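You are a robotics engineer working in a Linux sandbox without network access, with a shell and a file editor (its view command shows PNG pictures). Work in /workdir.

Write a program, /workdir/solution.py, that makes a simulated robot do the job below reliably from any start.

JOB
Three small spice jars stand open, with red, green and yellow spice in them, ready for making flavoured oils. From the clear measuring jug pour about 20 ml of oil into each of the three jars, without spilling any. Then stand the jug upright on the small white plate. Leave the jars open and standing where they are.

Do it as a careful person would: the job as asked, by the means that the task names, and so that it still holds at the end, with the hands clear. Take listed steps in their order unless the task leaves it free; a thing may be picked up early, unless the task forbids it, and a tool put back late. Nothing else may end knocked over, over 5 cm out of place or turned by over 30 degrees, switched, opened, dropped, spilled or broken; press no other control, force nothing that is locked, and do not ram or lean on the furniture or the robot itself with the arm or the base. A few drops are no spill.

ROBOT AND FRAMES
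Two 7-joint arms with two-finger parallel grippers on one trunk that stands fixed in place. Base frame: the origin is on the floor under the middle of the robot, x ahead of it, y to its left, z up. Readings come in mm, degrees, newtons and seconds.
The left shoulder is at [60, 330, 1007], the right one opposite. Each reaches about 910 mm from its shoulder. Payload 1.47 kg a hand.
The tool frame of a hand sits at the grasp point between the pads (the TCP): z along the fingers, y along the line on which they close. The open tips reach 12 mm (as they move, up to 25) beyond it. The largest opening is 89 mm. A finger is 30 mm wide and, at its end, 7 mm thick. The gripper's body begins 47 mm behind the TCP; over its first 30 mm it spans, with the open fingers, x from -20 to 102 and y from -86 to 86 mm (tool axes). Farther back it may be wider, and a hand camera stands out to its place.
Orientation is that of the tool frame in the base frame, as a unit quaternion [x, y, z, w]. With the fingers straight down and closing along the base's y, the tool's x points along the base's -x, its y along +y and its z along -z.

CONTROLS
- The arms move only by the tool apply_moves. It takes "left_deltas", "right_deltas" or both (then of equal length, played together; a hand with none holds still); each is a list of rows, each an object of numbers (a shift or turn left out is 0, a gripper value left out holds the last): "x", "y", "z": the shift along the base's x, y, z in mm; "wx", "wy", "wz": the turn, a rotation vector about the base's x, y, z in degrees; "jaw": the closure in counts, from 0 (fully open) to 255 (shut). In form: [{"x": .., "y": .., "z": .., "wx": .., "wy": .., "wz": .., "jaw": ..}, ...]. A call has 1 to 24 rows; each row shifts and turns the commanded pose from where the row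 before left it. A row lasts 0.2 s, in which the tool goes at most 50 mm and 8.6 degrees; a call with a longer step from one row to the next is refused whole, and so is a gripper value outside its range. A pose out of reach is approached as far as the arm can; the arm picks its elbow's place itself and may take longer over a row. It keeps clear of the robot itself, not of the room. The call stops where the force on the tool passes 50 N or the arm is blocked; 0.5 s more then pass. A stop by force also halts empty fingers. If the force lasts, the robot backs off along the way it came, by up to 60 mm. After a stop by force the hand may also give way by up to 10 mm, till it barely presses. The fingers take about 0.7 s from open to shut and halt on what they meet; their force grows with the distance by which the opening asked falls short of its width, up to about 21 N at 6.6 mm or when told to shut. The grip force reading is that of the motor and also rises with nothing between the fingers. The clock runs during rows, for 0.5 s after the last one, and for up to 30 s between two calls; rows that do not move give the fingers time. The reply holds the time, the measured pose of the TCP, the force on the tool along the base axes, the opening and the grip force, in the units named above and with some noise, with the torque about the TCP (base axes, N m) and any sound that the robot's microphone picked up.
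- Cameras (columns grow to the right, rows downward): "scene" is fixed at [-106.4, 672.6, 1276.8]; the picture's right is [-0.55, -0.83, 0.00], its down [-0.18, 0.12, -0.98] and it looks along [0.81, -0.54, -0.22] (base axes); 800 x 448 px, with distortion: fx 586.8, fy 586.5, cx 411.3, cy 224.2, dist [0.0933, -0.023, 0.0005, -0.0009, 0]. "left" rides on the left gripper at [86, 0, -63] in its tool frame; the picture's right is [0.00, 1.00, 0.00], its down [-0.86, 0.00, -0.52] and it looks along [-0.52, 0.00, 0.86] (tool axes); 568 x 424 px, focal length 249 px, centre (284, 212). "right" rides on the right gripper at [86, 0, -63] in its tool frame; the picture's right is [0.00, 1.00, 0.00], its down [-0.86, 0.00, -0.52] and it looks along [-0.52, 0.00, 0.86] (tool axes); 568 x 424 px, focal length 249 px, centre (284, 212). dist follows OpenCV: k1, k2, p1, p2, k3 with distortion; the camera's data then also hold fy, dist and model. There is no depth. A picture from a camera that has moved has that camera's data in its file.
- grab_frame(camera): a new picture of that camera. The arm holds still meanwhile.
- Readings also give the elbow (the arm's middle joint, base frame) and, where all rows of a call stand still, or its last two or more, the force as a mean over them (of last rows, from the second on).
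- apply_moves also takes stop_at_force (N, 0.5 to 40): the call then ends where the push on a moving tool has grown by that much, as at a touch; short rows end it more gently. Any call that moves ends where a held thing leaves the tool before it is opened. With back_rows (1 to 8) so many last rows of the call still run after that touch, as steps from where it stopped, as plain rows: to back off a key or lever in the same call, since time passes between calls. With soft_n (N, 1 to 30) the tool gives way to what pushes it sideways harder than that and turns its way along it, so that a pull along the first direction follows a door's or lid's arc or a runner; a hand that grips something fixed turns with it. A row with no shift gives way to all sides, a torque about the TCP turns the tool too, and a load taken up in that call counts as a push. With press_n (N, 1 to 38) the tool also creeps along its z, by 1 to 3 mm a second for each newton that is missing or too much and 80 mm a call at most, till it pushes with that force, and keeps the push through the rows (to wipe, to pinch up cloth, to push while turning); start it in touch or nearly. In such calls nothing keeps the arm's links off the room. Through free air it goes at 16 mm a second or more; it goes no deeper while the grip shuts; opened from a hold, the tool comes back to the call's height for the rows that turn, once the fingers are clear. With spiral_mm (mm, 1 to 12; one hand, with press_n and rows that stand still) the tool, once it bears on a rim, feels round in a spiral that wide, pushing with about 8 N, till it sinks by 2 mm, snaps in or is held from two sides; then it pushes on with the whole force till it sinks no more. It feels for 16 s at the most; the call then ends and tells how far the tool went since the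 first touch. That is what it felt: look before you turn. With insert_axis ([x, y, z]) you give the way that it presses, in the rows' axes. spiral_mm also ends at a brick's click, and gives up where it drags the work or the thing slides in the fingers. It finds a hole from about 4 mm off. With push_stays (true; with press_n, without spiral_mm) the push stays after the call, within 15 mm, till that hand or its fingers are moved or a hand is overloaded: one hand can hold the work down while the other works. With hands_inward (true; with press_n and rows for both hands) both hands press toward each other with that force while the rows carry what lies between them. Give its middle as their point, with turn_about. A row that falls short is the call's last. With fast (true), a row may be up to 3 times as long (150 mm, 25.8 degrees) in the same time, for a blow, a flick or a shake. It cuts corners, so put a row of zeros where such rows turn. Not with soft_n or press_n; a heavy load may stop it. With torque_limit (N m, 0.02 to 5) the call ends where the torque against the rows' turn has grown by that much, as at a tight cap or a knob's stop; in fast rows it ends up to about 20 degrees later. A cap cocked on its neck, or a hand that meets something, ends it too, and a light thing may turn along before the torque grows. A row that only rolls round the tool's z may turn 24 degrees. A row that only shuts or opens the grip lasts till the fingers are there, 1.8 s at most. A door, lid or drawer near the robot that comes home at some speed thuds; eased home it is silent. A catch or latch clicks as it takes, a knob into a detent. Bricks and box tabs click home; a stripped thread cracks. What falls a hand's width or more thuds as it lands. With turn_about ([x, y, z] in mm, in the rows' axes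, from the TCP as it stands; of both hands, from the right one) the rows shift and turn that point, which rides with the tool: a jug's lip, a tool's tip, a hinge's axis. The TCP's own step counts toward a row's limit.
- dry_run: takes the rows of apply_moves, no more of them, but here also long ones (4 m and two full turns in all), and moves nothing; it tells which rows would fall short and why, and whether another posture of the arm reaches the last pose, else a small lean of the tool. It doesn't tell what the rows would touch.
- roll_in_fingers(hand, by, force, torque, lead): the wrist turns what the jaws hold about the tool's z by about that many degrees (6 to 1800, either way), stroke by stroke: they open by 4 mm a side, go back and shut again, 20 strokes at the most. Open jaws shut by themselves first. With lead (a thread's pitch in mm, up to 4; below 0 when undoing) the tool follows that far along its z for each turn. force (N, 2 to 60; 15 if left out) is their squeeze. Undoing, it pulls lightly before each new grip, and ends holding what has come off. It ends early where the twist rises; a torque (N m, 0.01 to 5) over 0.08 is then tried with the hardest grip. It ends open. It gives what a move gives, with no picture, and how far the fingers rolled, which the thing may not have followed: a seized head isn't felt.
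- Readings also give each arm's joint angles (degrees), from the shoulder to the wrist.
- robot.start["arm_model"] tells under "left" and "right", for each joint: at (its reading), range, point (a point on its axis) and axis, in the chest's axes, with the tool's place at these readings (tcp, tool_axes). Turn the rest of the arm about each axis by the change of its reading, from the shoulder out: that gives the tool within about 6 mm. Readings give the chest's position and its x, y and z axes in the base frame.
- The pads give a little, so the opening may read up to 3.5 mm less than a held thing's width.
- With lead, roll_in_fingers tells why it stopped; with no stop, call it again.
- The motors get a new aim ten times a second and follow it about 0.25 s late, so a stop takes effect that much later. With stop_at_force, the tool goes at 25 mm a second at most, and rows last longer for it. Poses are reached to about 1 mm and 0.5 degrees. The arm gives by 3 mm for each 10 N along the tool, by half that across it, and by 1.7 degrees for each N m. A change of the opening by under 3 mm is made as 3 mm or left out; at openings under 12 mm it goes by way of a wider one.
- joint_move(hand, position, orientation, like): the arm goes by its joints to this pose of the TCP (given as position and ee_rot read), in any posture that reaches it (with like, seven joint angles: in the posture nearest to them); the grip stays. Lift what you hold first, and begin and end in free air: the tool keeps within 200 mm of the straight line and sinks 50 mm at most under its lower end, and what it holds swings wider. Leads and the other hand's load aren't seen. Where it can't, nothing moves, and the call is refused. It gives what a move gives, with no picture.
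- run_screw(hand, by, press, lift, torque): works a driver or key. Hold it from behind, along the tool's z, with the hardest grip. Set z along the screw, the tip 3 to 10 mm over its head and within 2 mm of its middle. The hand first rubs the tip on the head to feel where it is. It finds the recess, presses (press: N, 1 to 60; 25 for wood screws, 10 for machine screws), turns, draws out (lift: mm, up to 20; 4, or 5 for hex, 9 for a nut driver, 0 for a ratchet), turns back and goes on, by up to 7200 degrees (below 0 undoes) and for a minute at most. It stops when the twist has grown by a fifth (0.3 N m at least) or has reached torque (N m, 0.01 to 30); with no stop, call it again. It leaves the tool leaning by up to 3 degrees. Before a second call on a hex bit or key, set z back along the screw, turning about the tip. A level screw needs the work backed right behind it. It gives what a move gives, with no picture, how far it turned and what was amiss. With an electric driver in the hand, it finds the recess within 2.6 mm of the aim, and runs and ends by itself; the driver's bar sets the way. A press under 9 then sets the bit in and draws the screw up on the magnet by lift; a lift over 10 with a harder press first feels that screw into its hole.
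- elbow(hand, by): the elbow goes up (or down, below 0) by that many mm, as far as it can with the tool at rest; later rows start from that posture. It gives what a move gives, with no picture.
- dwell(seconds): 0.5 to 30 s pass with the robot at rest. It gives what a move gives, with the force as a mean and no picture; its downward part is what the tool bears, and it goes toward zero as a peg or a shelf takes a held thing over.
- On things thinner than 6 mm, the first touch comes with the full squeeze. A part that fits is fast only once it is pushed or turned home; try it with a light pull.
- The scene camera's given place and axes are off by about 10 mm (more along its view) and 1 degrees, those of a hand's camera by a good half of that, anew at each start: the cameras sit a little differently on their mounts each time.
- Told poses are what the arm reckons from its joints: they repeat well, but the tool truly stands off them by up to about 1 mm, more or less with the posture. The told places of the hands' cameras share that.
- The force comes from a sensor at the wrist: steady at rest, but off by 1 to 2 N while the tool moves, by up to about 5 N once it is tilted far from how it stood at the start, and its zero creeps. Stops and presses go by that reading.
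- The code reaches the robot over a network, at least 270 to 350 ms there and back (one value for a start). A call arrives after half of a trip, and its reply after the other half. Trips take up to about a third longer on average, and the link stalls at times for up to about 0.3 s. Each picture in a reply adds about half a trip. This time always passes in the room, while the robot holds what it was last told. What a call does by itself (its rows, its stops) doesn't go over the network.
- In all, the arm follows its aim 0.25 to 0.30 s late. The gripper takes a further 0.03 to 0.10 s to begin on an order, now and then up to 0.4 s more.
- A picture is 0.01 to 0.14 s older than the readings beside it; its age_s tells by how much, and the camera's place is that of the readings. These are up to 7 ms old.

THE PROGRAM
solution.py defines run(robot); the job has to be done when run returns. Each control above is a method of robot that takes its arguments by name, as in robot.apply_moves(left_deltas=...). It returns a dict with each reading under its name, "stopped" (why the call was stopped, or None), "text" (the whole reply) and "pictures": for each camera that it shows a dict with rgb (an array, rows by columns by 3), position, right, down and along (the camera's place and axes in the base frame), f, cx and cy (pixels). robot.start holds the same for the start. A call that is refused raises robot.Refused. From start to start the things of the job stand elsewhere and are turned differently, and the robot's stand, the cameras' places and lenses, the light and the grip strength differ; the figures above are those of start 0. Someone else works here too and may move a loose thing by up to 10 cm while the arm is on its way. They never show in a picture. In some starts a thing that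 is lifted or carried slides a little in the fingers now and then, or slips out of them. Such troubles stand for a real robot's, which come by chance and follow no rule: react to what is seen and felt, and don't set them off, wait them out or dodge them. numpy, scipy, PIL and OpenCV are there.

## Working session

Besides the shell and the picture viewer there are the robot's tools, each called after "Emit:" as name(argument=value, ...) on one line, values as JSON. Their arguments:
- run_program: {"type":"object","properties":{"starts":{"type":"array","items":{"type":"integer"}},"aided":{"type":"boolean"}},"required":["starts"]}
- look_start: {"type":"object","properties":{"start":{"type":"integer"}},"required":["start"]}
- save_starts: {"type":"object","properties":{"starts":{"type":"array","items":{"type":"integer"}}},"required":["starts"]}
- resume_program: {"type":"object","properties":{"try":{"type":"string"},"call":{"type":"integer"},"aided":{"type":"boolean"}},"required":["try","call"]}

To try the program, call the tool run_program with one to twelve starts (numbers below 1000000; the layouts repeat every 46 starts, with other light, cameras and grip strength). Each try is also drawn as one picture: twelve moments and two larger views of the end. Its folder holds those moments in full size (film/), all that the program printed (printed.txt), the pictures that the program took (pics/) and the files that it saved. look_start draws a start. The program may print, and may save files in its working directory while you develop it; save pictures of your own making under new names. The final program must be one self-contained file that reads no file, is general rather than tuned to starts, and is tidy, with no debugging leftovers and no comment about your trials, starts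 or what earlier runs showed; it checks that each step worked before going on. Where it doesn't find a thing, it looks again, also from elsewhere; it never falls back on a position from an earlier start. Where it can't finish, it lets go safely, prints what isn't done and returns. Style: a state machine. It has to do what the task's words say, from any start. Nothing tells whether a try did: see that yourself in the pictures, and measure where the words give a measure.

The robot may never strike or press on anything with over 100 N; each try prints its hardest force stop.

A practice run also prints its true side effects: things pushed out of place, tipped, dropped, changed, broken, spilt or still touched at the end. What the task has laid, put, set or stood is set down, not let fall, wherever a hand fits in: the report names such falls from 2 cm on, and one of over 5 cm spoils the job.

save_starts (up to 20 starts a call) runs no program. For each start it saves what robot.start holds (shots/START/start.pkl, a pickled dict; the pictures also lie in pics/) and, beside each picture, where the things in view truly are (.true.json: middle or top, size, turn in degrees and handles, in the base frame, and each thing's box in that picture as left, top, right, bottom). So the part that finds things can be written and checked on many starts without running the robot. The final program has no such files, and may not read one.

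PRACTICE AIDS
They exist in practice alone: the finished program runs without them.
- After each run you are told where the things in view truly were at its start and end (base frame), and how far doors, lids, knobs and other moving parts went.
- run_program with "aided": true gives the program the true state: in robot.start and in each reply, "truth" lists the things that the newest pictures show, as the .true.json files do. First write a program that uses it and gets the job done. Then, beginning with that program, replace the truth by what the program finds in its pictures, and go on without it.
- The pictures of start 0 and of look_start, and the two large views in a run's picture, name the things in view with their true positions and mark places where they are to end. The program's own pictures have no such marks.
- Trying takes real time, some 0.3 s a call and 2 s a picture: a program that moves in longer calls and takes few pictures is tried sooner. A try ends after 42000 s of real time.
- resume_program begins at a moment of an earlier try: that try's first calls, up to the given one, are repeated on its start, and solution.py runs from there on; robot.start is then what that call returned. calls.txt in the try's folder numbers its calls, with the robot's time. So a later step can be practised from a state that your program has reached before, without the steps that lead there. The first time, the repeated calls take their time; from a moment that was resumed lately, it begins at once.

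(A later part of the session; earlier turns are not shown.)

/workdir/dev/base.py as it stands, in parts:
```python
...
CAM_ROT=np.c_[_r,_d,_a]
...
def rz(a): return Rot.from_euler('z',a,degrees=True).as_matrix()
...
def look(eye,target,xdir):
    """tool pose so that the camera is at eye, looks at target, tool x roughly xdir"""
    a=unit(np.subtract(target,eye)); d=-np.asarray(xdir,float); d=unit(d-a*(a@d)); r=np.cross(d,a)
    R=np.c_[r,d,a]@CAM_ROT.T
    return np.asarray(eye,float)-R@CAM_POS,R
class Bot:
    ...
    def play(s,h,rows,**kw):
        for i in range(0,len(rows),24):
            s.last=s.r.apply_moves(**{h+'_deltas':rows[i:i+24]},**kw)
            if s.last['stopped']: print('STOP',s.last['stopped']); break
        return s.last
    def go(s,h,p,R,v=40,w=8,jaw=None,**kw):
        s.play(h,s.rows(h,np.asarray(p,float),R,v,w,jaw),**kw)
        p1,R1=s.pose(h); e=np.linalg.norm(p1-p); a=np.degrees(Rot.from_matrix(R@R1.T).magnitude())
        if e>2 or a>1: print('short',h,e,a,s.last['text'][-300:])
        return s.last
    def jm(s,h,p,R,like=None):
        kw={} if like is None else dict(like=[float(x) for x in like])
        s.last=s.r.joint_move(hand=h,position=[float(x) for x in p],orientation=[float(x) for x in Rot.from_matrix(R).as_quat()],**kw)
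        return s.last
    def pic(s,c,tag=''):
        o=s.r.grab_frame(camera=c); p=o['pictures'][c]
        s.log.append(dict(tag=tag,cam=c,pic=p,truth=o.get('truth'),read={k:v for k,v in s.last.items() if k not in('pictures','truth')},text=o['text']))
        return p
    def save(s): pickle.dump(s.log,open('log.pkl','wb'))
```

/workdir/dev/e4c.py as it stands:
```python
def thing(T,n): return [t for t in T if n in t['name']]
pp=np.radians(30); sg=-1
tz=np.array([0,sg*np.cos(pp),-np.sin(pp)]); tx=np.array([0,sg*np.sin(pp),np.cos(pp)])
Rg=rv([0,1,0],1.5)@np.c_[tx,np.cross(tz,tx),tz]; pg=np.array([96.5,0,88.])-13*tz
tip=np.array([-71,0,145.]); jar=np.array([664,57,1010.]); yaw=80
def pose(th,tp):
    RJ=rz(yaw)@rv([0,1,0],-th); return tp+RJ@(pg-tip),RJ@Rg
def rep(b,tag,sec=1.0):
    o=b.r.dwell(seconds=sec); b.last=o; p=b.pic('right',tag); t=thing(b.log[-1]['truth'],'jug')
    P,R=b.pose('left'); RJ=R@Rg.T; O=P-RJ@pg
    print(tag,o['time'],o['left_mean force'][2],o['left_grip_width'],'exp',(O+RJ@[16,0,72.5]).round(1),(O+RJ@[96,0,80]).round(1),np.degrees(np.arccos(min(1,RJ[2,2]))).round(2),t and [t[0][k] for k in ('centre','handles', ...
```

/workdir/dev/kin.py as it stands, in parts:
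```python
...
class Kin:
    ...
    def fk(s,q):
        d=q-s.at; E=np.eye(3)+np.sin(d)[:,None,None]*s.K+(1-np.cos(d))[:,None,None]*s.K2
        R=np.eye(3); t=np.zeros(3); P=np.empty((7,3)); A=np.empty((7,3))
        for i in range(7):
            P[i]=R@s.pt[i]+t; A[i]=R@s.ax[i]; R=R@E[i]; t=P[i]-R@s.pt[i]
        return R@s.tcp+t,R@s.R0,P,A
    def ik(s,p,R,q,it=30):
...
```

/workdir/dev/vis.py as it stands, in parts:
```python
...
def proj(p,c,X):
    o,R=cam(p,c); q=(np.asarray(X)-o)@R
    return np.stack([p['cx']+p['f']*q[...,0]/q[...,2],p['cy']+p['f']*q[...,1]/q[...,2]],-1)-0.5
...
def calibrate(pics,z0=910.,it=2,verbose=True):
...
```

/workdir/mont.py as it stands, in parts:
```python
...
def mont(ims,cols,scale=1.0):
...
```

Emit:
run_program(starts=[7], aided=true)

```text
start 7: the program ran to its end; ended at 171 s after 142 calls; force stops 0; side effects: measuring jug is still touched; picture: runs/007_start7/film.png
truly, at the start (base frame, mm): measuring jug middle [559.0, 371.0, 982.0], turned 115.0 degrees; spice jar middle [490.0, 171.0, 960.0], turned 155.0 degrees; spice jar middle [664.0, 57.0, 960.0], turned -154.0 degrees; spice jar middle [773.0, -42.0, 960.0], turned -170.0 degrees; side plate middle [821.0, 362.0, 920.0], turned -174.0 degrees
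truly, at the end (base frame, mm): measuring jug middle [681.0, 143.0, 1122.0], turned 80.0 degrees; spice jar middle [490.0, 171.0, 960.0], turned 155.0 degrees; spice jar middle [664.0, 57.0, 960.0], turned -154.0 degrees; spice jar middle [773.0, -42.0, 960.0], turned -170.0 degrees; side plate middle [821.0, 362.0, 920.0], turned -174.0 degrees; clean steel grinder jar middle [762.0, -249.0, 969.0], turned -110.0 degrees; bag of flour middle [900.0, 172.0, 1004.0], turned -84.0 degrees; sunflower oil bottle middle [910.0, 32.0, 1046.0], turned -100.0 degrees; top back counter drawer middle [624.0, -136.0, 786.0], slid to 0.0 (shut 0.0, open 475.0); lid middle [910.0, 32.0, 1177.0], turned -100.0 degrees; salt shaker middle [920.0, -68.0, 954.0], turned -90.0 degrees; butter pack middle [920.0, -208.0, 930.0], turned -86.0 degrees; lid middle [470.0, -350.0, 919.0], turned -90.0 degrees; lid middle [530.0, -380.0, 919.0], turned -90.0 degrees; second back counter drawer middle [624.0, -136.0, 641.0], slid to 0.0 (shut 0.0, open 475.0)
truly, parts that move: top back counter drawer slides from 0 (shut) to 475 (open) mm: 0 at the start, 0 to 0 on the way, 0 at the end; second back counter drawer slides from 0 (shut) to 475 (open) mm: 0 at the start, 0 to 0 on the way, 0 at the end
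.8 105.1 -1.26 10.0 exp [ 680.1  152.6 1079.6] [ 683.4  171.5 1157.7] 70.83 [[683.0, 153.0, 1079.0], [[687.0, 171.0, 1158.0]], 79.0, 71]
t71.2 108.5 -1.15 10.0 exp [ 680.3  152.3 1080.6] [ 683.4  170.6 1158.8] 71.24 [[683.0, 152.0, 1080.0], [[686.0, 170.0, 1159.0]], 79.0, 72]
t71.6 111.9 -1.31 10.0 exp [ 680.3  152.1 1081.2] [ 683.3  169.7 1159.5] 71.76 [[683.0, 152.0, 1081.0], [[686.0, 169.0, 1160.0]], 79.0, 72]
t72.0 115.4 -1.3 10.0 exp [ 680.1  151.3 1082.2] [ 682.9  168.4 1160.6] 72.2 [[683.0, 151.0, 1082.0], [[686.0, 168.0, 1161.0]], 79.0, 73]
t72.4 118.9 -1.22 10.0 exp [ 679.8  150.9 1082.8] [ 682.5  167.4 1161.4] 72.64 [[683.0, 151.0, 1082.0], [[686.0, 167.0, 1161.0]], 79.0, 73]
t72.8 122.4 -1.15 10.0 exp [ 679.8  150.5 1083.2] [ 682.2  166.5 1162. ] 73.06 [[682.0, 150.0, 1083.0], [[685.0, 166.0, 1162.0]], 79.0, 73]
t73.2 125.8 -1.14 10.0 exp [ 679.8  150.5 1083.2] [ 682.2  166.5 1162. ] 73.06 [[682.0, 151.0, 1083.0], [[685.0, 166.0, 1162.0]], 79.0, 73]
t73.6 129.3 -1.19 10.0 exp [ 679.7  149.8 1084.3] [ 681.9  165.1 1163.2] 73.56 [[682.0, 150.0, 1084.0], [[685.0, 165.0, 1163.0]], 80.0, 74]
hold 132.6 -1.18 10.0 exp [ 679.7  149.8 1084.3] [ 681.9  165.1 1163.2] 73.56 [[682.0, 150.0, 1084.0], [[685.0, 165.0, 1163.0]], 80.0, 74]
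hold 135.9 -1.17 10.0 exp [ 679.7  149.8 1084.3] [ 681.9  165.1 1163.2] 73.56 [[682.0, 150.0, 1084.0], [[685.0, 165.0, 1163.0]], 80.0, 74]
hold 139.3 -1.14 10.0 exp [ 679.7  149.8 1084.3] [ 681.9  165.1 1163.2] 73.56 [[682.0, 150.0, 1084.0], [[685.0, 165.0, 1163.0]], 80.0, 74]
hold 142.8 -1.13 10.0 exp [ 679.7  149.8 1084.3] [ 681.9  165.1 1163.2] 73.56 [[682.0, 150.0, 1084.0], [[685.0, 165.0, 1163.0]], 80.0, 74]
hold 146.2 -1.12 10.0 exp [ 679.7  149.8 1084.3] [ 681.9  165.1 1163.2] 73.56 [[682.0, 150.0, 1084.0], [[685.0, 165.0, 1163.0]], 80.0, 74]
hold 149.5 -1.1 10.0 exp [ 679.7  149.8 1084.3] [ 681.9  165.1 1163.2] 73.56 [[682.0, 150.0, 1084.0], [[685.0, 165.0, 1163.0]], 80.0, 74]
hold 152.8 -1.08 10.0 exp [ 679.7  149.8 1084.3] [ 681.9  165.1 1163.2] 73.56 [[682.0, 150.0, 1084.0], [[685.0, 165.0, 1163.0]], 80.0, 74]
hold 156.2 -1.08 10.0 exp [ 679.7  149.8 1084.3] [ 681.9  165.1 1163.2] 73.56 [[682.0, 150.0, 1084.0], [[685.0, 165.0, 1163.0]], 80.0, 74]
back 160.1 -1.02 10.0 exp [ 682.   157.4 1072.4] [ 686.8  182.2 1148.7] 66.31 [[685.0, 157.0, 1072.0], [[690.0, 182.0, 1149.0]], 79.0, 67]
end 170.7 -1.4 10.0 exp [ 678.7  144.  1123.1] [ 692.7  222.8 1130.5] 0.27 [[681.0, 143.0, 1122.0], [[696.0, 222.0, 1130.0]], 80.0, 0]
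```

```bash
cd /workdir; cut -c1-190 $(ls -d runs/*|tail -1)/printed.txt | sed 's/\.0\b//g'
```

```text
short right 21.63476737464519 5.66971009946757 hand out of reach, approached as far as the arm can: row 4 (row 4: the arm is stretched; short by 21 mm and 6 degrees)
right joints allow a turn about the tool's z of: [330, -20]
chest position: [0.1, -0.2, 1007]
chest axes: [[1, 0, -0.0002], [0, 1, 0.0001], [0.0002, -0.0001, 1]]
[4.1, 13.2, 10.1, 109.8, 93, 53, -119.8]
True [-27.7 -50.1  16.7 154.9   0.4  14.8  16. ] [-27.3, -50, 16.3, 154.8, -0.4, 14.9, 16.8] 4.199999999999999
28.1 [-34.9, -42.1, 27.8, 169.9, -0.4, -9.7, 23] [-34.4 -41.9  27.5 169.9   0.7  -9.6  21.9]
pre 24.3 1.01 28.1 exp [558.9 371.2 982.2] [525.1 443.7 990. ] 0.24 [[562, 371, 982], [[528, 444, 990]], 115, 0]
grip 28.1 2.15 10 exp [559.3 371.1 983.1] [525.3 443.6 990.2] 0.31 [[561, 372, 983], [[528, 445, 990]], 115, 0]
lift 32.1 -1.81 10 exp [ 557.6  370.7 1011.2] [ 524.6  443.5 1019.4] 0.49 [[560, 372, 1011], [[527, 445, 1019]], 114, 1]
lift2 36.5 -1.64 10 exp [ 560.1  370.9 1122.6] [ 525.8  443.2 1130.1] 0.26 [[562, 372, 1121], [[528, 445, 1130]], 115, 1]
over 42.6 -1.56 10 exp [ 678.9  144.2 1121.8] [ 693.1  222.9 1129.6] 0.25 [[681, 144, 1121], [[696, 222, 1129]], 79, 1]
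t20 47.1 -1.66 10 exp [ 682.7  161.3 1132.4] [ 695.2  233.  1166.4] 19.68 [[685, 161, 1131], [[698, 233, 1166]], 80, 20]
t40 51.7 -1.64 10 exp [ 683.7  168.4 1126.1] [ 693.4  224.2 1183.1] 39.87 [[686, 168, 1125], [[697, 224, 1183]], 79, 40]
t55 56.3 -1.47 10 exp [ 682.4  165.3 1109.5] [ 689.4  204.3 1179.4] 55.06 [[685, 165, 1109], [[693, 204, 1179]], 79, 56]
t62 60 -1.4 10 exp [ 682.8  159.9 1082.2] [ 688.4  190.4 1156.3] 61.92 [[685, 160, 1082], [[691, 190, 1156]], 79, 62]
t66 63.7 -1.17 10 exp [ 681.2  157.2 1072.2] [ 685.6  182.4 1148.4] 66.13 [[684, 157, 1072], [[689, 182, 1148]], 79, 67]
t66.4 67.2 -1.23 10 exp [ 681.2  157.  1072.4] [ 685.3  181.4 1148.8] 66.67 [[684, 157, 1072], [[689, 181, 1149]], 79, 67]
t66.8 70.5 -1.2 10 exp [ 681.2  157.  1072.4] [ 685.3  181.4 1148.8] 66.67 [[684, 157, 1072], [[689, 181, 1149]], 79, 67]
t67.2 74.1 -1.41 10 exp [ 681.6  156.3 1074.1] [ 685.5  179.5 1150.9] 67.55 [[684, 156, 1074], [[689, 179, 1151]], 79, 68]
t67.6 77.6 -1.33 10 exp [ 681.3  155.8 1074.1] [ 685.2  178.8 1151. ] 67.76 [[684, 156, 1073], [[688, 178, 1151]], 79, 68]
t68 81 -1.38 10 exp [ 681.2  155.2 1075.3] [ 684.9  177.7 1152.4] 68.18 [[684, 155, 1075], [[688, 178, 1152]], 79, 69]
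t68.4 84.5 -1.46 10 exp [ 680.6  154.6 1076.1] [ 684.   176.3 1153.3] 68.76 [[683, 154, 1075], [[687, 176, 1153]], 79, 69]
t68.8 87.8 -1.49 10 exp [ 680.6  154.6 1076.1] [ 684.   176.3 1153.3] 68.76 [[683, 154, 1075], [[687, 176, 1153]], 79, 69]
t69.2 91.4 -1.55 10 exp [ 680.4  154.3 1076.8] [ 683.7  175.3 1154.2] 69.25 [[683, 154, 1076], [[687, 175, 1154]], 79, 70]
t69.6 94.8 -1.48 10 exp [ 680.3  154.  1077.5] [ 683.4  174.6 1155.2] 69.66 [[683, 154, 1077], [[687, 174, 1155]], 80, 70]
t70 98.3 -1.4 10 exp [ 680.4  153.6 1078.9] [ 684.   173.2 1156.7] 70.24 [[683, 154, 1078], [[687, 173, 1157]], 78, 71]
t70.4 101.7 -1.3 10 exp [ 680.1  152.6 1079.7] [ 683.4  171.5 1157.8] 70.83 [[683, 153, 1079], [[687, 171, 1158]], 79, 71]
t70.8 105.1 -1.26 10 exp [ 680.1  152.6 1079.6] [ 683.4  171.5 1157.7] 70.83 [[683, 153, 1079], [[687, 171, 1158]], 79, 71]
t71.2 108.5 -1.15 10 exp [ 680.3  152.3 1080.6] [ 683.4  170.6 1158.8] 71.24 [[683, 152, 1080], [[686, 170, 1159]], 79, 72]
t71.6 111.9 -1.31 10 exp [ 680.3  152.1 1081.2] [ 683.3  169.7 1159.5] 71.76 [[683, 152, 1081], [[686, 169, 1160]], 79, 72]
t72 115.4 -1.3 10 exp [ 680.1  151.3 1082.2] [ 682.9  168.4 1160.6] 72.2 [[683, 151, 1082], [[686, 168, 1161]], 79, 73]
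t72.4 118.9 -1.22 10 exp [ 679.8  150.9 1082.8] [ 682.5  167.4 1161.4] 72.64 [[683, 151, 1082], [[686, 167, 1161]], 79, 73]
t72.8 122.4 -1.15 10 exp [ 679.8  150.5 1083.2] [ 682.2  166.5 1162. ] 73.06 [[682, 150, 1083], [[685, 166, 1162]], 79, 73]
t73.2 125.8 -1.14 10 exp [ 679.8  150.5 1083.2] [ 682.2  166.5 1162. ] 73.06 [[682, 151, 1083], [[685, 166, 1162]], 79, 73]
t73.6 129.3 -1.19 10 exp [ 679.7  149.8 1084.3] [ 681.9  165.1 1163.2] 73.56 [[682, 150, 1084], [[685, 165, 1163]], 80, 74]
hold 132.6 -1.18 10 exp [ 679.7  149.8 1084.3] [ 681.9  165.1 1163.2] 73.56 [[682, 150, 1084], [[685, 165, 1163]], 80, 74]
hold 135.9 -1.17 10 exp [ 679.7  149.8 1084.3] [ 681.9  165.1 1163.2] 73.56 [[682, 150, 1084], [[685, 165, 1163]], 80, 74]
hold 139.3 -1.14 10 exp [ 679.7  149.8 1084.3] [ 681.9  165.1 1163.2] 73.56 [[682, 150, 1084], [[685, 165, 1163]], 80, 74]
hold 142.8 -1.13 10 exp [ 679.7  149.8 1084.3] [ 681.9  165.1 1163.2] 73.56 [[682, 150, 1084], [[685, 165, 1163]], 80, 74]
hold 146.2 -1.12 10 exp [ 679.7  149.8 1084.3] [ 681.9  165.1 1163.2] 73.56 [[682, 150, 1084], [[685, 165, 1163]], 80, 74]
hold 149.5 -1.1 10 exp [ 679.7  149.8 1084.3] [ 681.9  165.1 1163.2] 73.56 [[682, 150, 1084], [[685, 165, 1163]], 80, 74]
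hold 152.8 -1.08 10 exp [ 679.7  149.8 1084.3] [ 681.9  165.1 1163.2] 73.56 [[682, 150, 1084], [[685, 165, 1163]], 80, 74]
hold 156.2 -1.08 10 exp [ 679.7  149.8 1084.3] [ 681.9  165.1 1163.2] 73.56 [[682, 150, 1084], [[685, 165, 1163]], 80, 74]
back 160.1 -1.02 10 exp [ 682.   157.4 1072.4] [ 686.8  182.2 1148.7] 66.31 [[685, 157, 1072], [[690, 182, 1149]], 79, 67]
end 170.7 -1.4 10 exp [ 678.7  144.  1123.1] [ 692.7  222.8 1130.5] 0.27 [[681, 143, 1122], [[696, 222, 1130]], 80, 0]
```

```bash
cd /workdir
cat > t1.py <<'E'
import sys; sys.path.insert(0,'dev')
from vis import *; from mont import *
import pickle
L=pickle.load(open('runs/007_start7/log.pkl','rb'))
c=calibrate([l['pic'] for l in L[:4]]); np.save('c7.npy',c)
D={}
for l in L: D[l['tag']]=l
u,v=proj(L[-1]['pic'],c,[664,57,1022]).astype(int); print(u,v)
bg=D['lift2']['pic']['rgb'].astype(float)
def crop(a,t):
    i=cv2.resize(np.ascontiguousarray(a[v-100:v+35,u-50:u+50,::-1]),None,fx=2.4,fy=2.4,interpolation=cv2.INTER_CUBIC); cv2.putText(i,t,(5,25),0,0.8,(0,255,255),2); return i
T=['t62','t66','t67.2','t68.0','t68.4','t69.2','t69.6','t70.0','t70.4','t71.2','t71.6','t72.0','t72.8','t73.6','hold','back']
cv2.imwrite('v/a.png',mont([crop(D[t]['pic']['rgb'],t) for t in T],8))
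a=D['t62']['pic']['rgb']
cv2.imwrite('v/b.png',mont([a[:,:,::-1],np.clip(128+(a-bg)*2.5,0,255).astype(np.uint8)[:,:,::-1]],2,1.4))
E
python3 t1.py
```

```text
[(1, 0, 964), (2, 0, 743), (2, 1, 726), (3, 0, 443), (3, 1, 536), (3, 2, 824)] [0.22 3.26 0.32] [ 0.18 -0.18 -0.55] 910.15 0.16448634783932903
282 207
```

View /workdir/v/a.png

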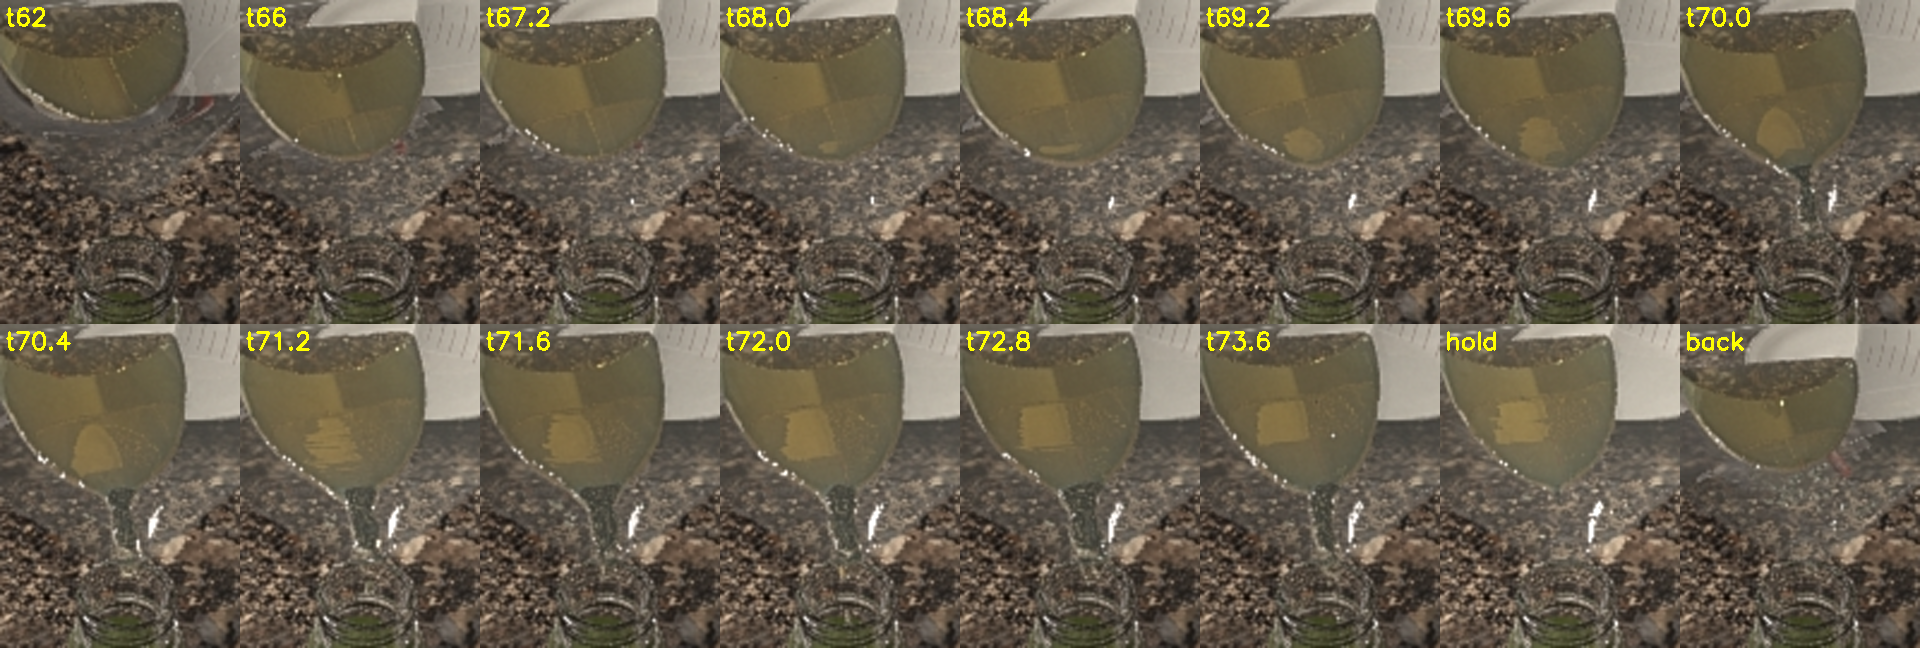

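View /workdir/v/b.png

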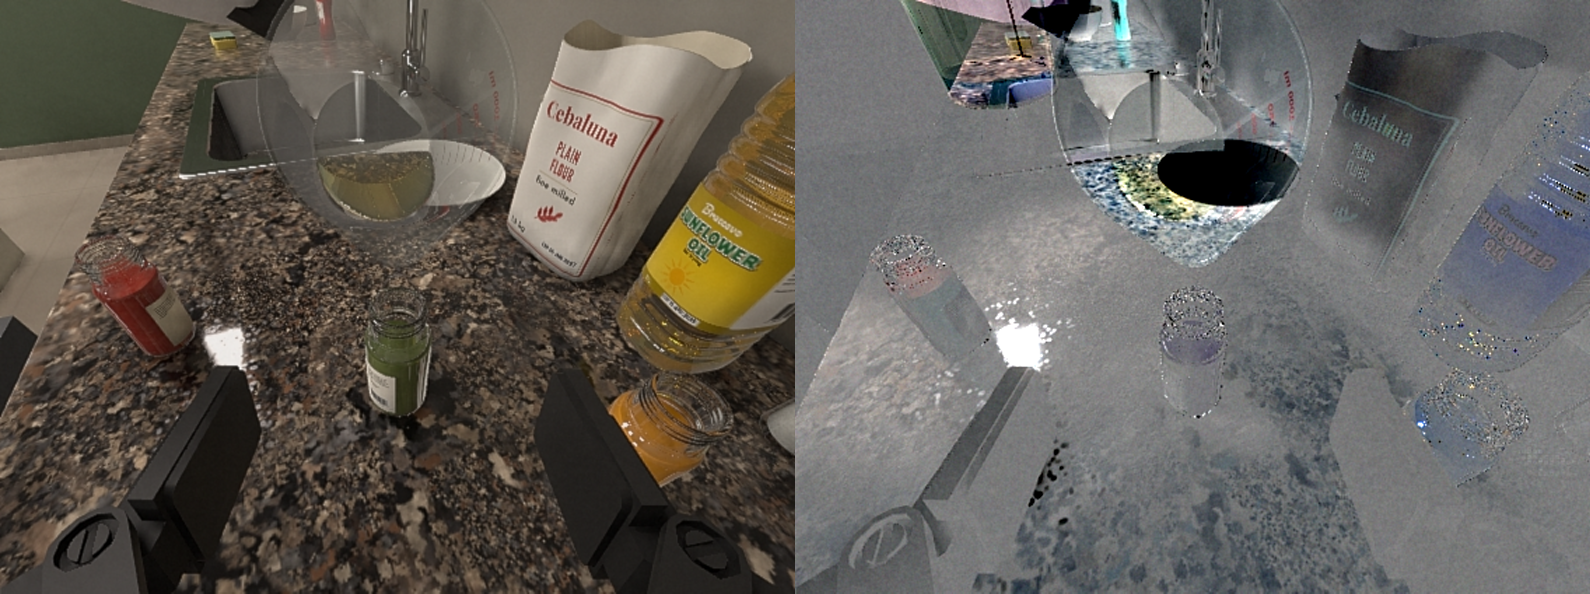

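```bash
cd /workdir
grep -n " 59\.\| 60\.\| 63\.\| 64\." runs/007_start7/calls.txt
cat > dev/e5.py <<'E'
def run(robot):
    b=Bot(robot); side=rz(yaw)[:,1]*45
    def tilt():
        p=b.pic('left','own'); R=np.c_[p['right'],p['down'],p['along']]@CAM_ROT.T@Rg.T; return round(np.degrees(np.arccos(R[2,2])),2), round(np.degrees(np.arccos((b.pose('left')[1]@Rg.T)[2,2])),2)
    b.go('left',*pose(66,jar+side+[0,0,20]),v=15,w=3)
    b.go('left',*pose(TH,jar+side+[0,0,20]),v=15,w=1); t0=b.last['time']
    for i in range(12):
        b.last=robot.dwell(seconds=1.5); b.pic('right','%.1f'%(b.last['time']-t0))
    print(tilt(),[l['read']['left_mean force'][2] for l in b.log])
    b.save()
E
(echo TH=72.5; cat dev/base.py dev/e4c.py dev/e5.py) > solution.py
```

```text
37:37 60.0 s dwell
38:38 60.5 s grab_frame
40:40 63.7 s dwell
41:41 64.1 s grab_frame
```

Emit:
resume_program(try="007_start7", call=37)

```text
start 7: the program ran to its end; ended at 99 s after 27 calls; force stops 0; side effects: measuring jug tipped; spilled 23 ml or g; spilled 23 ml, and the words allow no drop; measuring jug is still touched; something was spilt; picture: runs/008_start7/film.png
truly, at the start (base frame, mm): measuring jug middle [559.0, 371.0, 982.0], turned 115.0 degrees; spice jar middle [490.0, 171.0, 960.0], turned 155.0 degrees; spice jar middle [664.0, 57.0, 960.0], turned -154.0 degrees; spice jar middle [773.0, -42.0, 960.0], turned -170.0 degrees; side plate middle [821.0, 362.0, 920.0], turned -174.0 degrees
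truly, at the end (base frame, mm): measuring jug middle [638.0, 158.0, 1090.0], turned 79.0 degrees; spice jar middle [490.0, 171.0, 960.0], turned 155.0 degrees; spice jar middle [664.0, 57.0, 960.0], turned -154.0 degrees; spice jar middle [773.0, -42.0, 960.0], turned -170.0 degrees; side plate middle [821.0, 362.0, 920.0], turned -174.0 degrees; clean steel grinder jar middle [762.0, -249.0, 969.0], turned -110.0 degrees; sunflower oil bottle middle [910.0, 32.0, 1046.0], turned -100.0 degrees; lid middle [910.0, 32.0, 1177.0], turned -100.0 degrees; salt shaker middle [920.0, -68.0, 954.0], turned -90.0 degrees; bag of flour middle [900.0, 172.0, 1004.0], turned -84.0 degrees
truly, parts that move: top back counter drawer slides from 0 (shut) to 475 (open) mm: 0 at the start, 0 to 0 on the way, 0 at the end; second back counter drawer slides from 0 (shut) to 475 (open) mm: 0 at the start, 0 to 0 on the way, 0 at the end
(np.float64(72.26), np.float64(72.24)) [-1.27, -1.19, -1.14, -1.17, -1.15, -1.14, -1.11, -1.11, -1.12, -1.15, -1.18, -1.16, -1.16]
```

```bash
cd /workdir; (echo TH=75; cat dev/base.py dev/e4c.py dev/e5.py) > solution.py
```

```text
(no output)
```

Emit:
resume_program(try="007_start7", call=37)

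```text
start 7: the program ran to its end; ended at 100 s after 27 calls; force stops 0; side effects: measuring jug tipped; spilled 51 ml or g; spilled 51 ml, and the words allow no drop; measuring jug is still touched; something was spilt; picture: runs/009_start7/film.png
truly, at the start (base frame, mm): measuring jug middle [559.0, 371.0, 982.0], turned 115.0 degrees; spice jar middle [490.0, 171.0, 960.0], turned 155.0 degrees; spice jar middle [664.0, 57.0, 960.0], turned -154.0 degrees; spice jar middle [773.0, -42.0, 960.0], turned -170.0 degrees; side plate middle [821.0, 362.0, 920.0], turned -174.0 degrees
truly, at the end (base frame, mm): measuring jug middle [639.0, 155.0, 1095.0], turned 80.0 degrees; spice jar middle [490.0, 171.0, 960.0], turned 155.0 degrees; spice jar middle [664.0, 57.0, 960.0], turned -154.0 degrees; spice jar middle [773.0, -42.0, 960.0], turned -170.0 degrees; side plate middle [821.0, 362.0, 920.0], turned -174.0 degrees; clean steel grinder jar middle [762.0, -249.0, 969.0], turned -110.0 degrees; sunflower oil bottle middle [910.0, 32.0, 1046.0], turned -100.0 degrees; lid middle [910.0, 32.0, 1177.0], turned -100.0 degrees; salt shaker middle [920.0, -68.0, 954.0], turned -90.0 degrees; bag of flour middle [900.0, 172.0, 1004.0], turned -84.0 degrees
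(np.float64(74.74), np.float64(74.67)) [-1.07, -0.94, -0.88, -0.9, -0.87, -0.86, -0.84, -0.85, -0.85, -0.87, -0.89, -0.87, -0.87]
```

```bash
cd /workdir; (echo TH=78.5; cat dev/base.py dev/e4c.py dev/e5.py) > solution.py
```

```text
(no output)
```

Emit:
resume_program(try="007_start7", call=37)

```text
start 7: the program ran to its end; ended at 101 s after 27 calls; force stops 0; side effects: measuring jug tipped; spilled 80 ml or g; spilled 80 ml, and the words allow no drop; measuring jug is still touched; something was spilt; picture: runs/010_start7/film.png
truly, at the start (base frame, mm): measuring jug middle [559.0, 371.0, 982.0], turned 115.0 degrees; spice jar middle [490.0, 171.0, 960.0], turned 155.0 degrees; spice jar middle [664.0, 57.0, 960.0], turned -154.0 degrees; spice jar middle [773.0, -42.0, 960.0], turned -170.0 degrees; side plate middle [821.0, 362.0, 920.0], turned -174.0 degrees
truly, at the end (base frame, mm): measuring jug middle [639.0, 152.0, 1101.0], turned 80.0 degrees; spice jar middle [490.0, 171.0, 960.0], turned 155.0 degrees; spice jar middle [664.0, 57.0, 960.0], turned -154.0 degrees; spice jar middle [773.0, -42.0, 960.0], turned -170.0 degrees; side plate middle [821.0, 362.0, 920.0], turned -174.0 degrees; clean steel grinder jar middle [762.0, -249.0, 969.0], turned -110.0 degrees; sunflower oil bottle middle [910.0, 32.0, 1046.0], turned -100.0 degrees; lid middle [910.0, 32.0, 1177.0], turned -100.0 degrees; salt shaker middle [920.0, -68.0, 954.0], turned -90.0 degrees; bag of flour middle [900.0, 172.0, 1004.0], turned -84.0 degrees
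(np.float64(78.45), np.float64(78.36)) [-0.85, -0.69, -0.65, -0.67, -0.63, -0.62, -0.62, -0.63, -0.64, -0.67, -0.66, -0.63, -0.63]
```

```bash
cd /workdir; (echo TH=100; cat dev/base.py dev/e4c.py dev/e5.py) > solution.py
```

```text
(no output)
```

Emit:
resume_program(try="007_start7", call=37)

```text
start 7: the program ran to its end; ended at 105 s after 28 calls; force stops 0; side effects: measuring jug tipped; spilled 123 ml or g; spilled 123 ml, and the words allow no drop; measuring jug is still touched; something was spilt; picture: runs/011_start7/film.png
truly, at the start (base frame, mm): measuring jug middle [559.0, 371.0, 982.0], turned 115.0 degrees; spice jar middle [490.0, 171.0, 960.0], turned 155.0 degrees; spice jar middle [664.0, 57.0, 960.0], turned -154.0 degrees; spice jar middle [773.0, -42.0, 960.0], turned -170.0 degrees; side plate middle [821.0, 362.0, 920.0], turned -174.0 degrees
truly, at the end (base frame, mm): measuring jug middle [631.0, 120.0, 1128.0], turned -99.0 degrees; spice jar middle [490.0, 171.0, 960.0], turned 155.0 degrees; spice jar middle [664.0, 57.0, 960.0], turned -154.0 degrees; spice jar middle [773.0, -42.0, 960.0], turned -170.0 degrees; side plate middle [821.0, 362.0, 920.0], turned -174.0 degrees; clean steel grinder jar middle [762.0, -249.0, 969.0], turned -110.0 degrees; sunflower oil bottle middle [910.0, 32.0, 1046.0], turned -100.0 degrees; lid middle [910.0, 32.0, 1177.0], turned -100.0 degrees; salt shaker middle [920.0, -68.0, 954.0], turned -90.0 degrees; bag of flour middle [900.0, 172.0, 1004.0], turned -84.0 degrees
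short left 2.059170968451211 0.21987463268309163 8.7
right_finger_force: 0.2
right_joint angles: [4.1, 13.2, 10.1, 109.7, 92.9, 53.0, -119.8]
right_elbow: [176.0, -312.0, 1281.0]
left joints allow a turn about the tool's z of: [190.0, -150.0]
chest position: [0.1, -0.1, 1007.0]
chest axes: [[1.0, 0.0, -0.0001], [0.0, 1.0, 0.0], [0.0001, 0.0, 1.0]]
(np.float64(100.05), np.float64(99.95)) [0.04, 0.0, 0.02, 0.02, 0.04, 0.02, 0.01, -0.02, -0.03, -0.02, 0.02, 0.04, 0.04]
```

```bash
cd /workdir
cat > t1.py <<'E'
import sys; sys.path.insert(0,'dev')
from vis import *; from mont import *
import pickle
def vol(th,zl,r0=49.3,k=0.055,zb=2.5,dx=0):
    z=np.linspace(zb,zl,300); r=r0+k*z
    d=np.clip((zl-z)/np.tan(np.radians(th))-(r[-1]+dx-r),0,None)
    a=np.arccos(1-d/r); return np.trapezoid(r*r*(a-np.sin(a)*np.cos(a)),z)/1000
for zl in (115,120,125,130,135):
    best=min((sum((vol(t+o,zl)-v)**2 for t,v in[(69.95,123),(72.26,100),(74.74,72),(78.45,43)]),o) for o in np.arange(-5,5,.05))
    print(zl,np.round(best,2),[round(vol(t+best[1],zl),1) for t in (66,68,69.95,72.26,74.74,78.45,81)])
c=np.load('c7.npy'); u,v=282,207; ims=[]
for r in ('008','009','010'):
    L=pickle.load(open(f'runs/{r}_start7/log.pkl','rb'))
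    for l in L[:10]:
        i=cv2.resize(np.ascontiguousarray(l['pic']['rgb'][v-90:v+15,u-105:u-25,::-1]),None,fx=2.2,fy=2.2,interpolation=cv2.INTER_CUBIC); cv2.putText(i,l['tag'],(5,25),0,0.8,(0,255,255),2); ims.append(i)
cv2.imwrite('v/a.png',mont(ims,10))
E
python3 t1.py
```

```text
115 [17.05 -0.6 ] [np.float64(166.3), np.float64(143.0), np.float64(121.7), np.float64(98.1), np.float64(75.0), np.float64(44.7), np.float64(27.2)]
120 [7.54 0.4 ] [np.float64(171.5), np.float64(146.5), np.float64(123.6), np.float64(98.5), np.float64(73.8), np.float64(41.7), np.float64(23.5)]
125 [27.16  1.3 ] [np.float64(176.9), np.float64(150.2), np.float64(125.7), np.float64(98.8), np.float64(72.5), np.float64(38.7), np.float64(20.0)]
130 [77.69  2.1 ] [np.float64(182.8), np.float64(154.2), np.float64(128.0), np.float64(99.3), np.float64(71.4), np.float64(35.8), np.float64(16.5)]
135 [161.1   2.8] [np.float64(189.4), np.float64(158.7), np.float64(130.8), np.float64(100.1), np.float64(70.5), np.float64(33.1), np.float64(13.4)]
```

View /workdir/v/a.png

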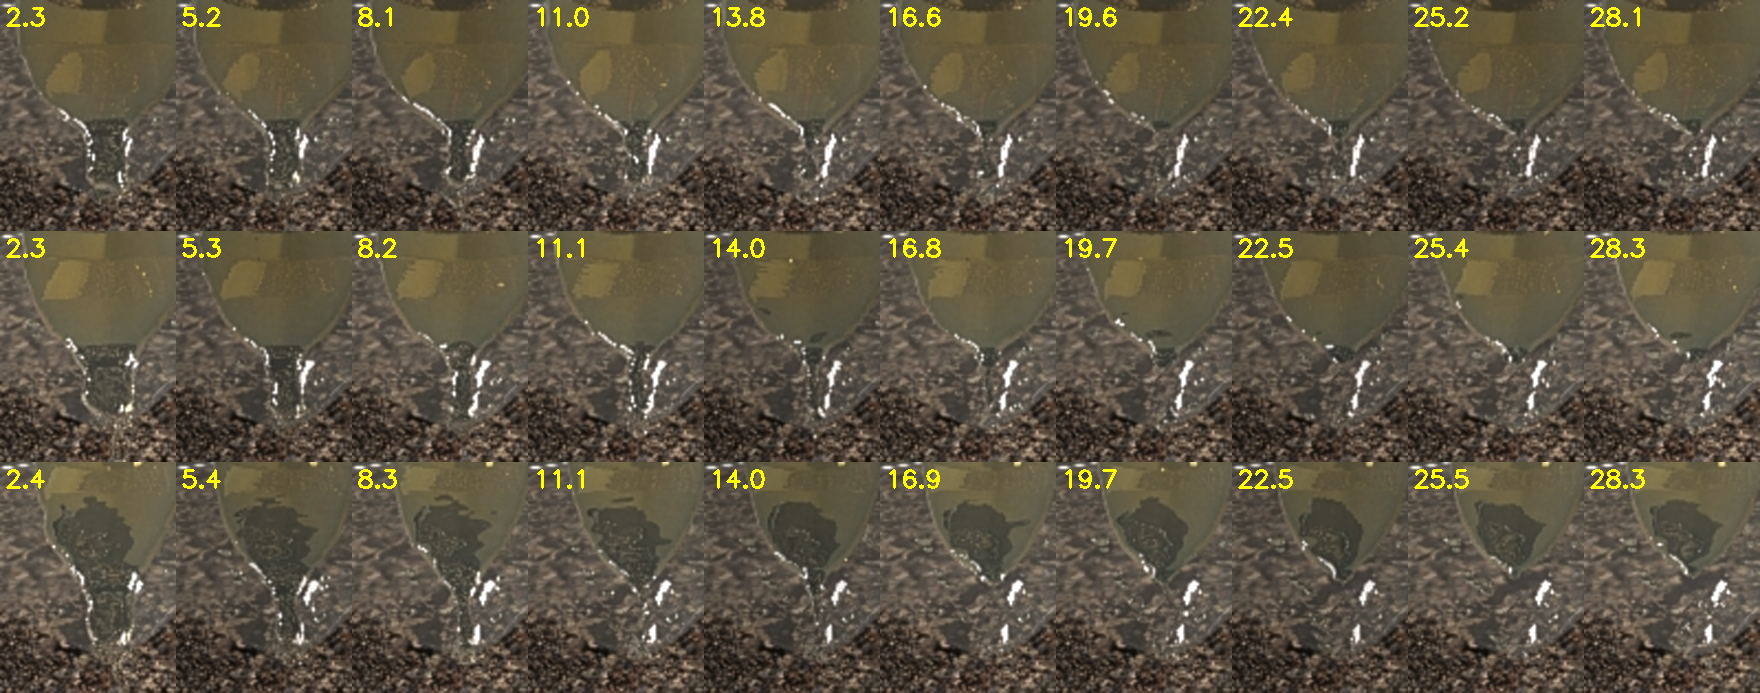

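```bash
cd /workdir
cat > dev/e6.py <<'E'
def run(robot):
    b=Bot(robot); KL=Kin(robot.start,'left'); KR=Kin(robot.start,'right')
    R=np.array([[0,0,1.],[0,-1,0],[1,0,0]]); p=np.array([680,200,1270.])
    q,ok=KL.ik(p,R,np.radians([10,-20,0,120,0,-20,0])); b.jm('left',p,R,np.degrees(q)); print(ok,b.last['left_joint angles'])
    p2,R2=look([560,-150,1290],[560,200,1270],[0,0,1]); b.jm('right',p2,R2); print(b.last['right_joint angles'])
    for roll,jaw in ((0,175),(90,175),(90,0),(90,255)):
        b.go('left',p,R@rz(roll),jaw=jaw); b.play('left',[{'jaw':jaw}]); b.pic('right'); b.pic('left')
    b.save()
E
cat dev/base.py dev/kin.py dev/e6.py > solution.py
```

```text
(no output)
```

Emit:
run_program(starts=[7], aided=true)

```text
start 7: the program crashed; ended at 6 s after 2 calls; force stops 0; side effects: none; picture: runs/012_start7/film.png
truly, at the start (base frame, mm): measuring jug middle [559.0, 371.0, 982.0], turned 115.0 degrees; spice jar middle [490.0, 171.0, 960.0], turned 155.0 degrees; spice jar middle [664.0, 57.0, 960.0], turned -154.0 degrees; spice jar middle [773.0, -42.0, 960.0], turned -170.0 degrees; side plate middle [821.0, 362.0, 920.0], turned -174.0 degrees
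truly, at the end (base frame, mm): measuring jug middle [559.0, 371.0, 982.0], turned 115.0 degrees; spice jar middle [490.0, 171.0, 960.0], turned 155.0 degrees; spice jar middle [664.0, 57.0, 960.0], turned -154.0 degrees; spice jar middle [773.0, -42.0, 960.0], turned -170.0 degrees; side plate middle [821.0, 362.0, 920.0], turned -174.0 degrees; lid middle [910.0, 32.0, 1177.0], turned -100.0 degrees; bag of flour middle [900.0, 172.0, 1004.0], turned -84.0 degrees; sunflower oil bottle middle [910.0, 32.0, 1046.0], turned -100.0 degrees
True [-80.7, -30.2, 81.6, 96.0, 167.8, 1.6, -138.1]
Traceback (most recent call last):
  File "solution.py", line 73, in run
    p2,R2=look([560,-150,1290],[560,200,1270],[0,0,1]); b.jm('right',p2,R2); print(b.last['right_joint angles'])
                                                        ~~~~^^^^^^^^^^^^^^^
  File "solution.py", line 38, in jm
    s.last=s.r.joint_move(hand=h,position=[float(x) for x in p],orientation=[float(x) for x in Rot.from_matrix(R).as_quat()],**kw)
           ~~~~~~~~~~~~~~^^^^^^^^^^^^^^^^^^^^^^^^^^^^^^^^^^^^^^^^^^^^^^^^^^^^^^^^^^^^^^^^^^^^^^^^^^^^^^^^^^^^^^^^^^^^^^^^^^^^^^^^^
Refused: it found no way there; nothing moved
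```

```bash
cd /workdir; cat > t1.py <<'E'
import sys,glob; sys.path.insert(0,'dev')
from vis import *; from mont import *
import pickle
L=pickle.load(open(sorted(glob.glob('runs/*'))[-1]+'/log.pkl','rb')); c=np.load('c7.npy')
def plane(p,o,u,v,ur,vr,res=0.5):
    U,V=np.meshgrid(np.arange(*ur,res),np.arange(*vr,res))
    X=o+U[...,None]*u+V[...,None]*v
    uv=proj(p,c,X).astype(np.float32)
    im=cv2.remap(p['rgb'][:,:,::-1],uv[...,0],uv[...,1],cv2.INTER_CUBIC)
    for a in range(ur[0],ur[1],10):
        for b in range(vr[0],vr[1],10):
            cv2.circle(im,(int((a-ur[0])/res),int((b-vr[0])/res)),2 if a%50==0 and b%50==0 else 0,(0,0,255) if a==0 or b==0 else (0,255,255),-1)
    return im
ims=[]
for l in L[::2]:
    ims.append(plane(l['pic'],np.array(l['read']['left_position']),np.array([1.,0,0]),np.array([0,0,-1.]),(-370,50),(-140,150)))
cv2.imwrite('v/a.png',mont(ims,2))
E
python3 t1.py
```

```text
Traceback (most recent call last):
  File "/workdir/t1.py", line 4, in <module>
    L=pickle.load(open(sorted(glob.glob('runs/*'))[-1]+'/log.pkl','rb')); c=np.load('c7.npy')
                  ~~~~^^^^^^^^^^^^^^^^^^^^^^^^^^^^^^^^^^^^^^^^^^^^^^^^^
FileNotFoundError: [Errno 2] No such file or directory: 'runs/012_start7/log.pkl'
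```

View /workdir/v/a.png

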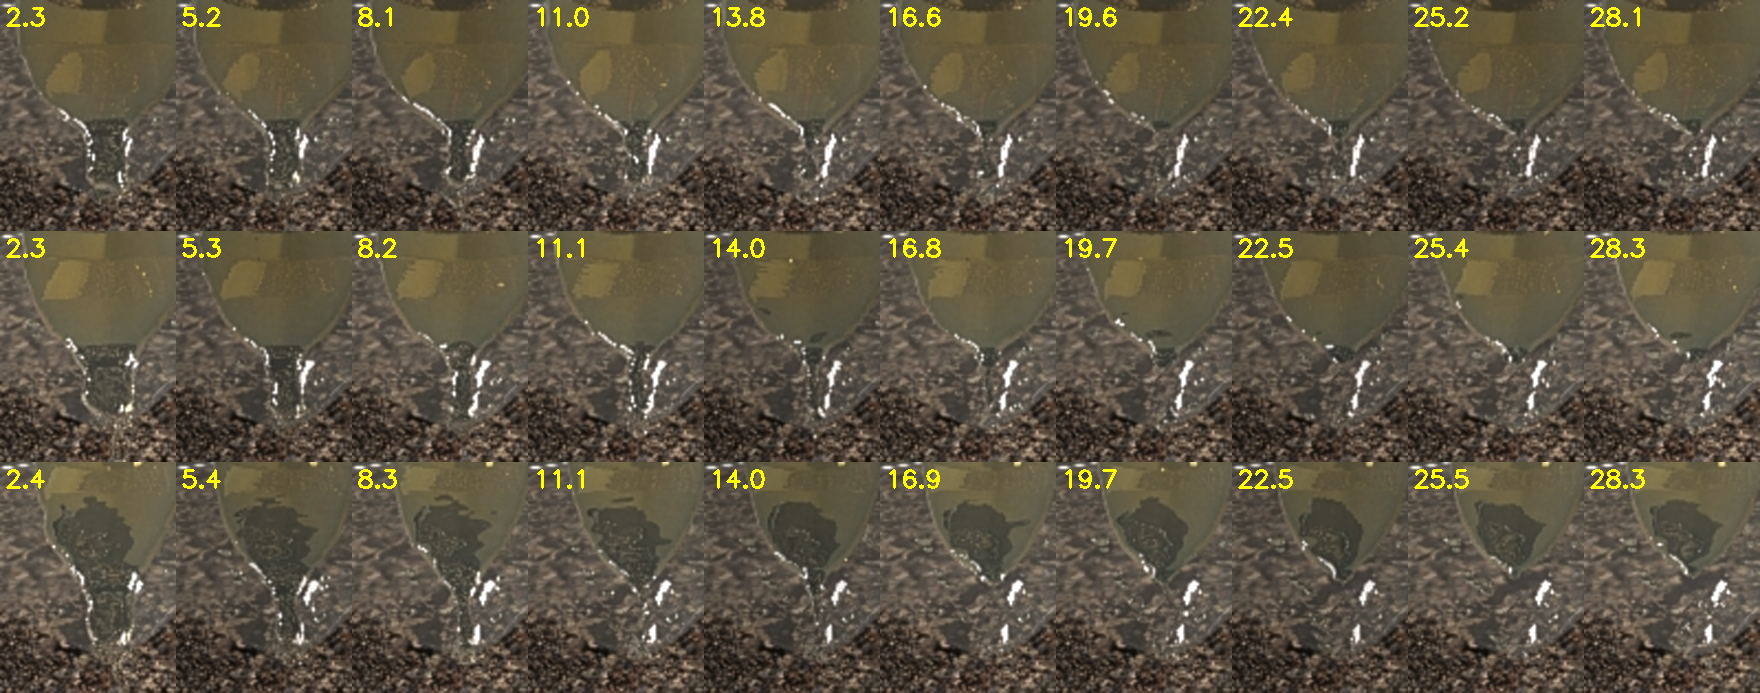

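```bash
cd /workdir
cat > dev/e6.py <<'E'
def run(robot):
    b=Bot(robot); KK={h:Kin(robot.start,h) for h in('left','right')}
    def hop(h,p,R,seed):
        K=KK[h]; q,ok=K.ik(p,R,np.radians(seed),100); q0=np.radians(b.last[h+'_joint angles']); n=int(np.abs(q-q0).max()/0.6)+1
        for k in range(1,n+1):
            qq=q0+(q-q0)*k/n; t=b.last['time']; b.jm(h,*K.fk(qq)[:2],np.degrees(qq)); print(ok,np.abs(np.degrees(qq)-b.last[h+'_joint angles']).max().round(1),round(b.last['time']-t,1),end='; ')
    R=np.array([[0,0,1.],[0,-1,0],[1,0,0]]); p=np.array([680,250,1270.])
    hop('left',p,R,[10,-20,0,120,0,-20,0])
    hop('right',*look([540,-90,1290],[540,250,1270],[0,0,1]),[0,0,0,110,90,70,-90])
    for roll,jaw in ((0,175),(90,175),(90,0),(90,255)):
        b.go('left',p,R@rz(roll),jaw=jaw); b.play('left',[{'jaw':jaw}]); b.pic('right'); b.pic('left')
    b.save()
E
cat dev/base.py dev/kin.py dev/e6.py > solution.py
```

```text
(no output)
```

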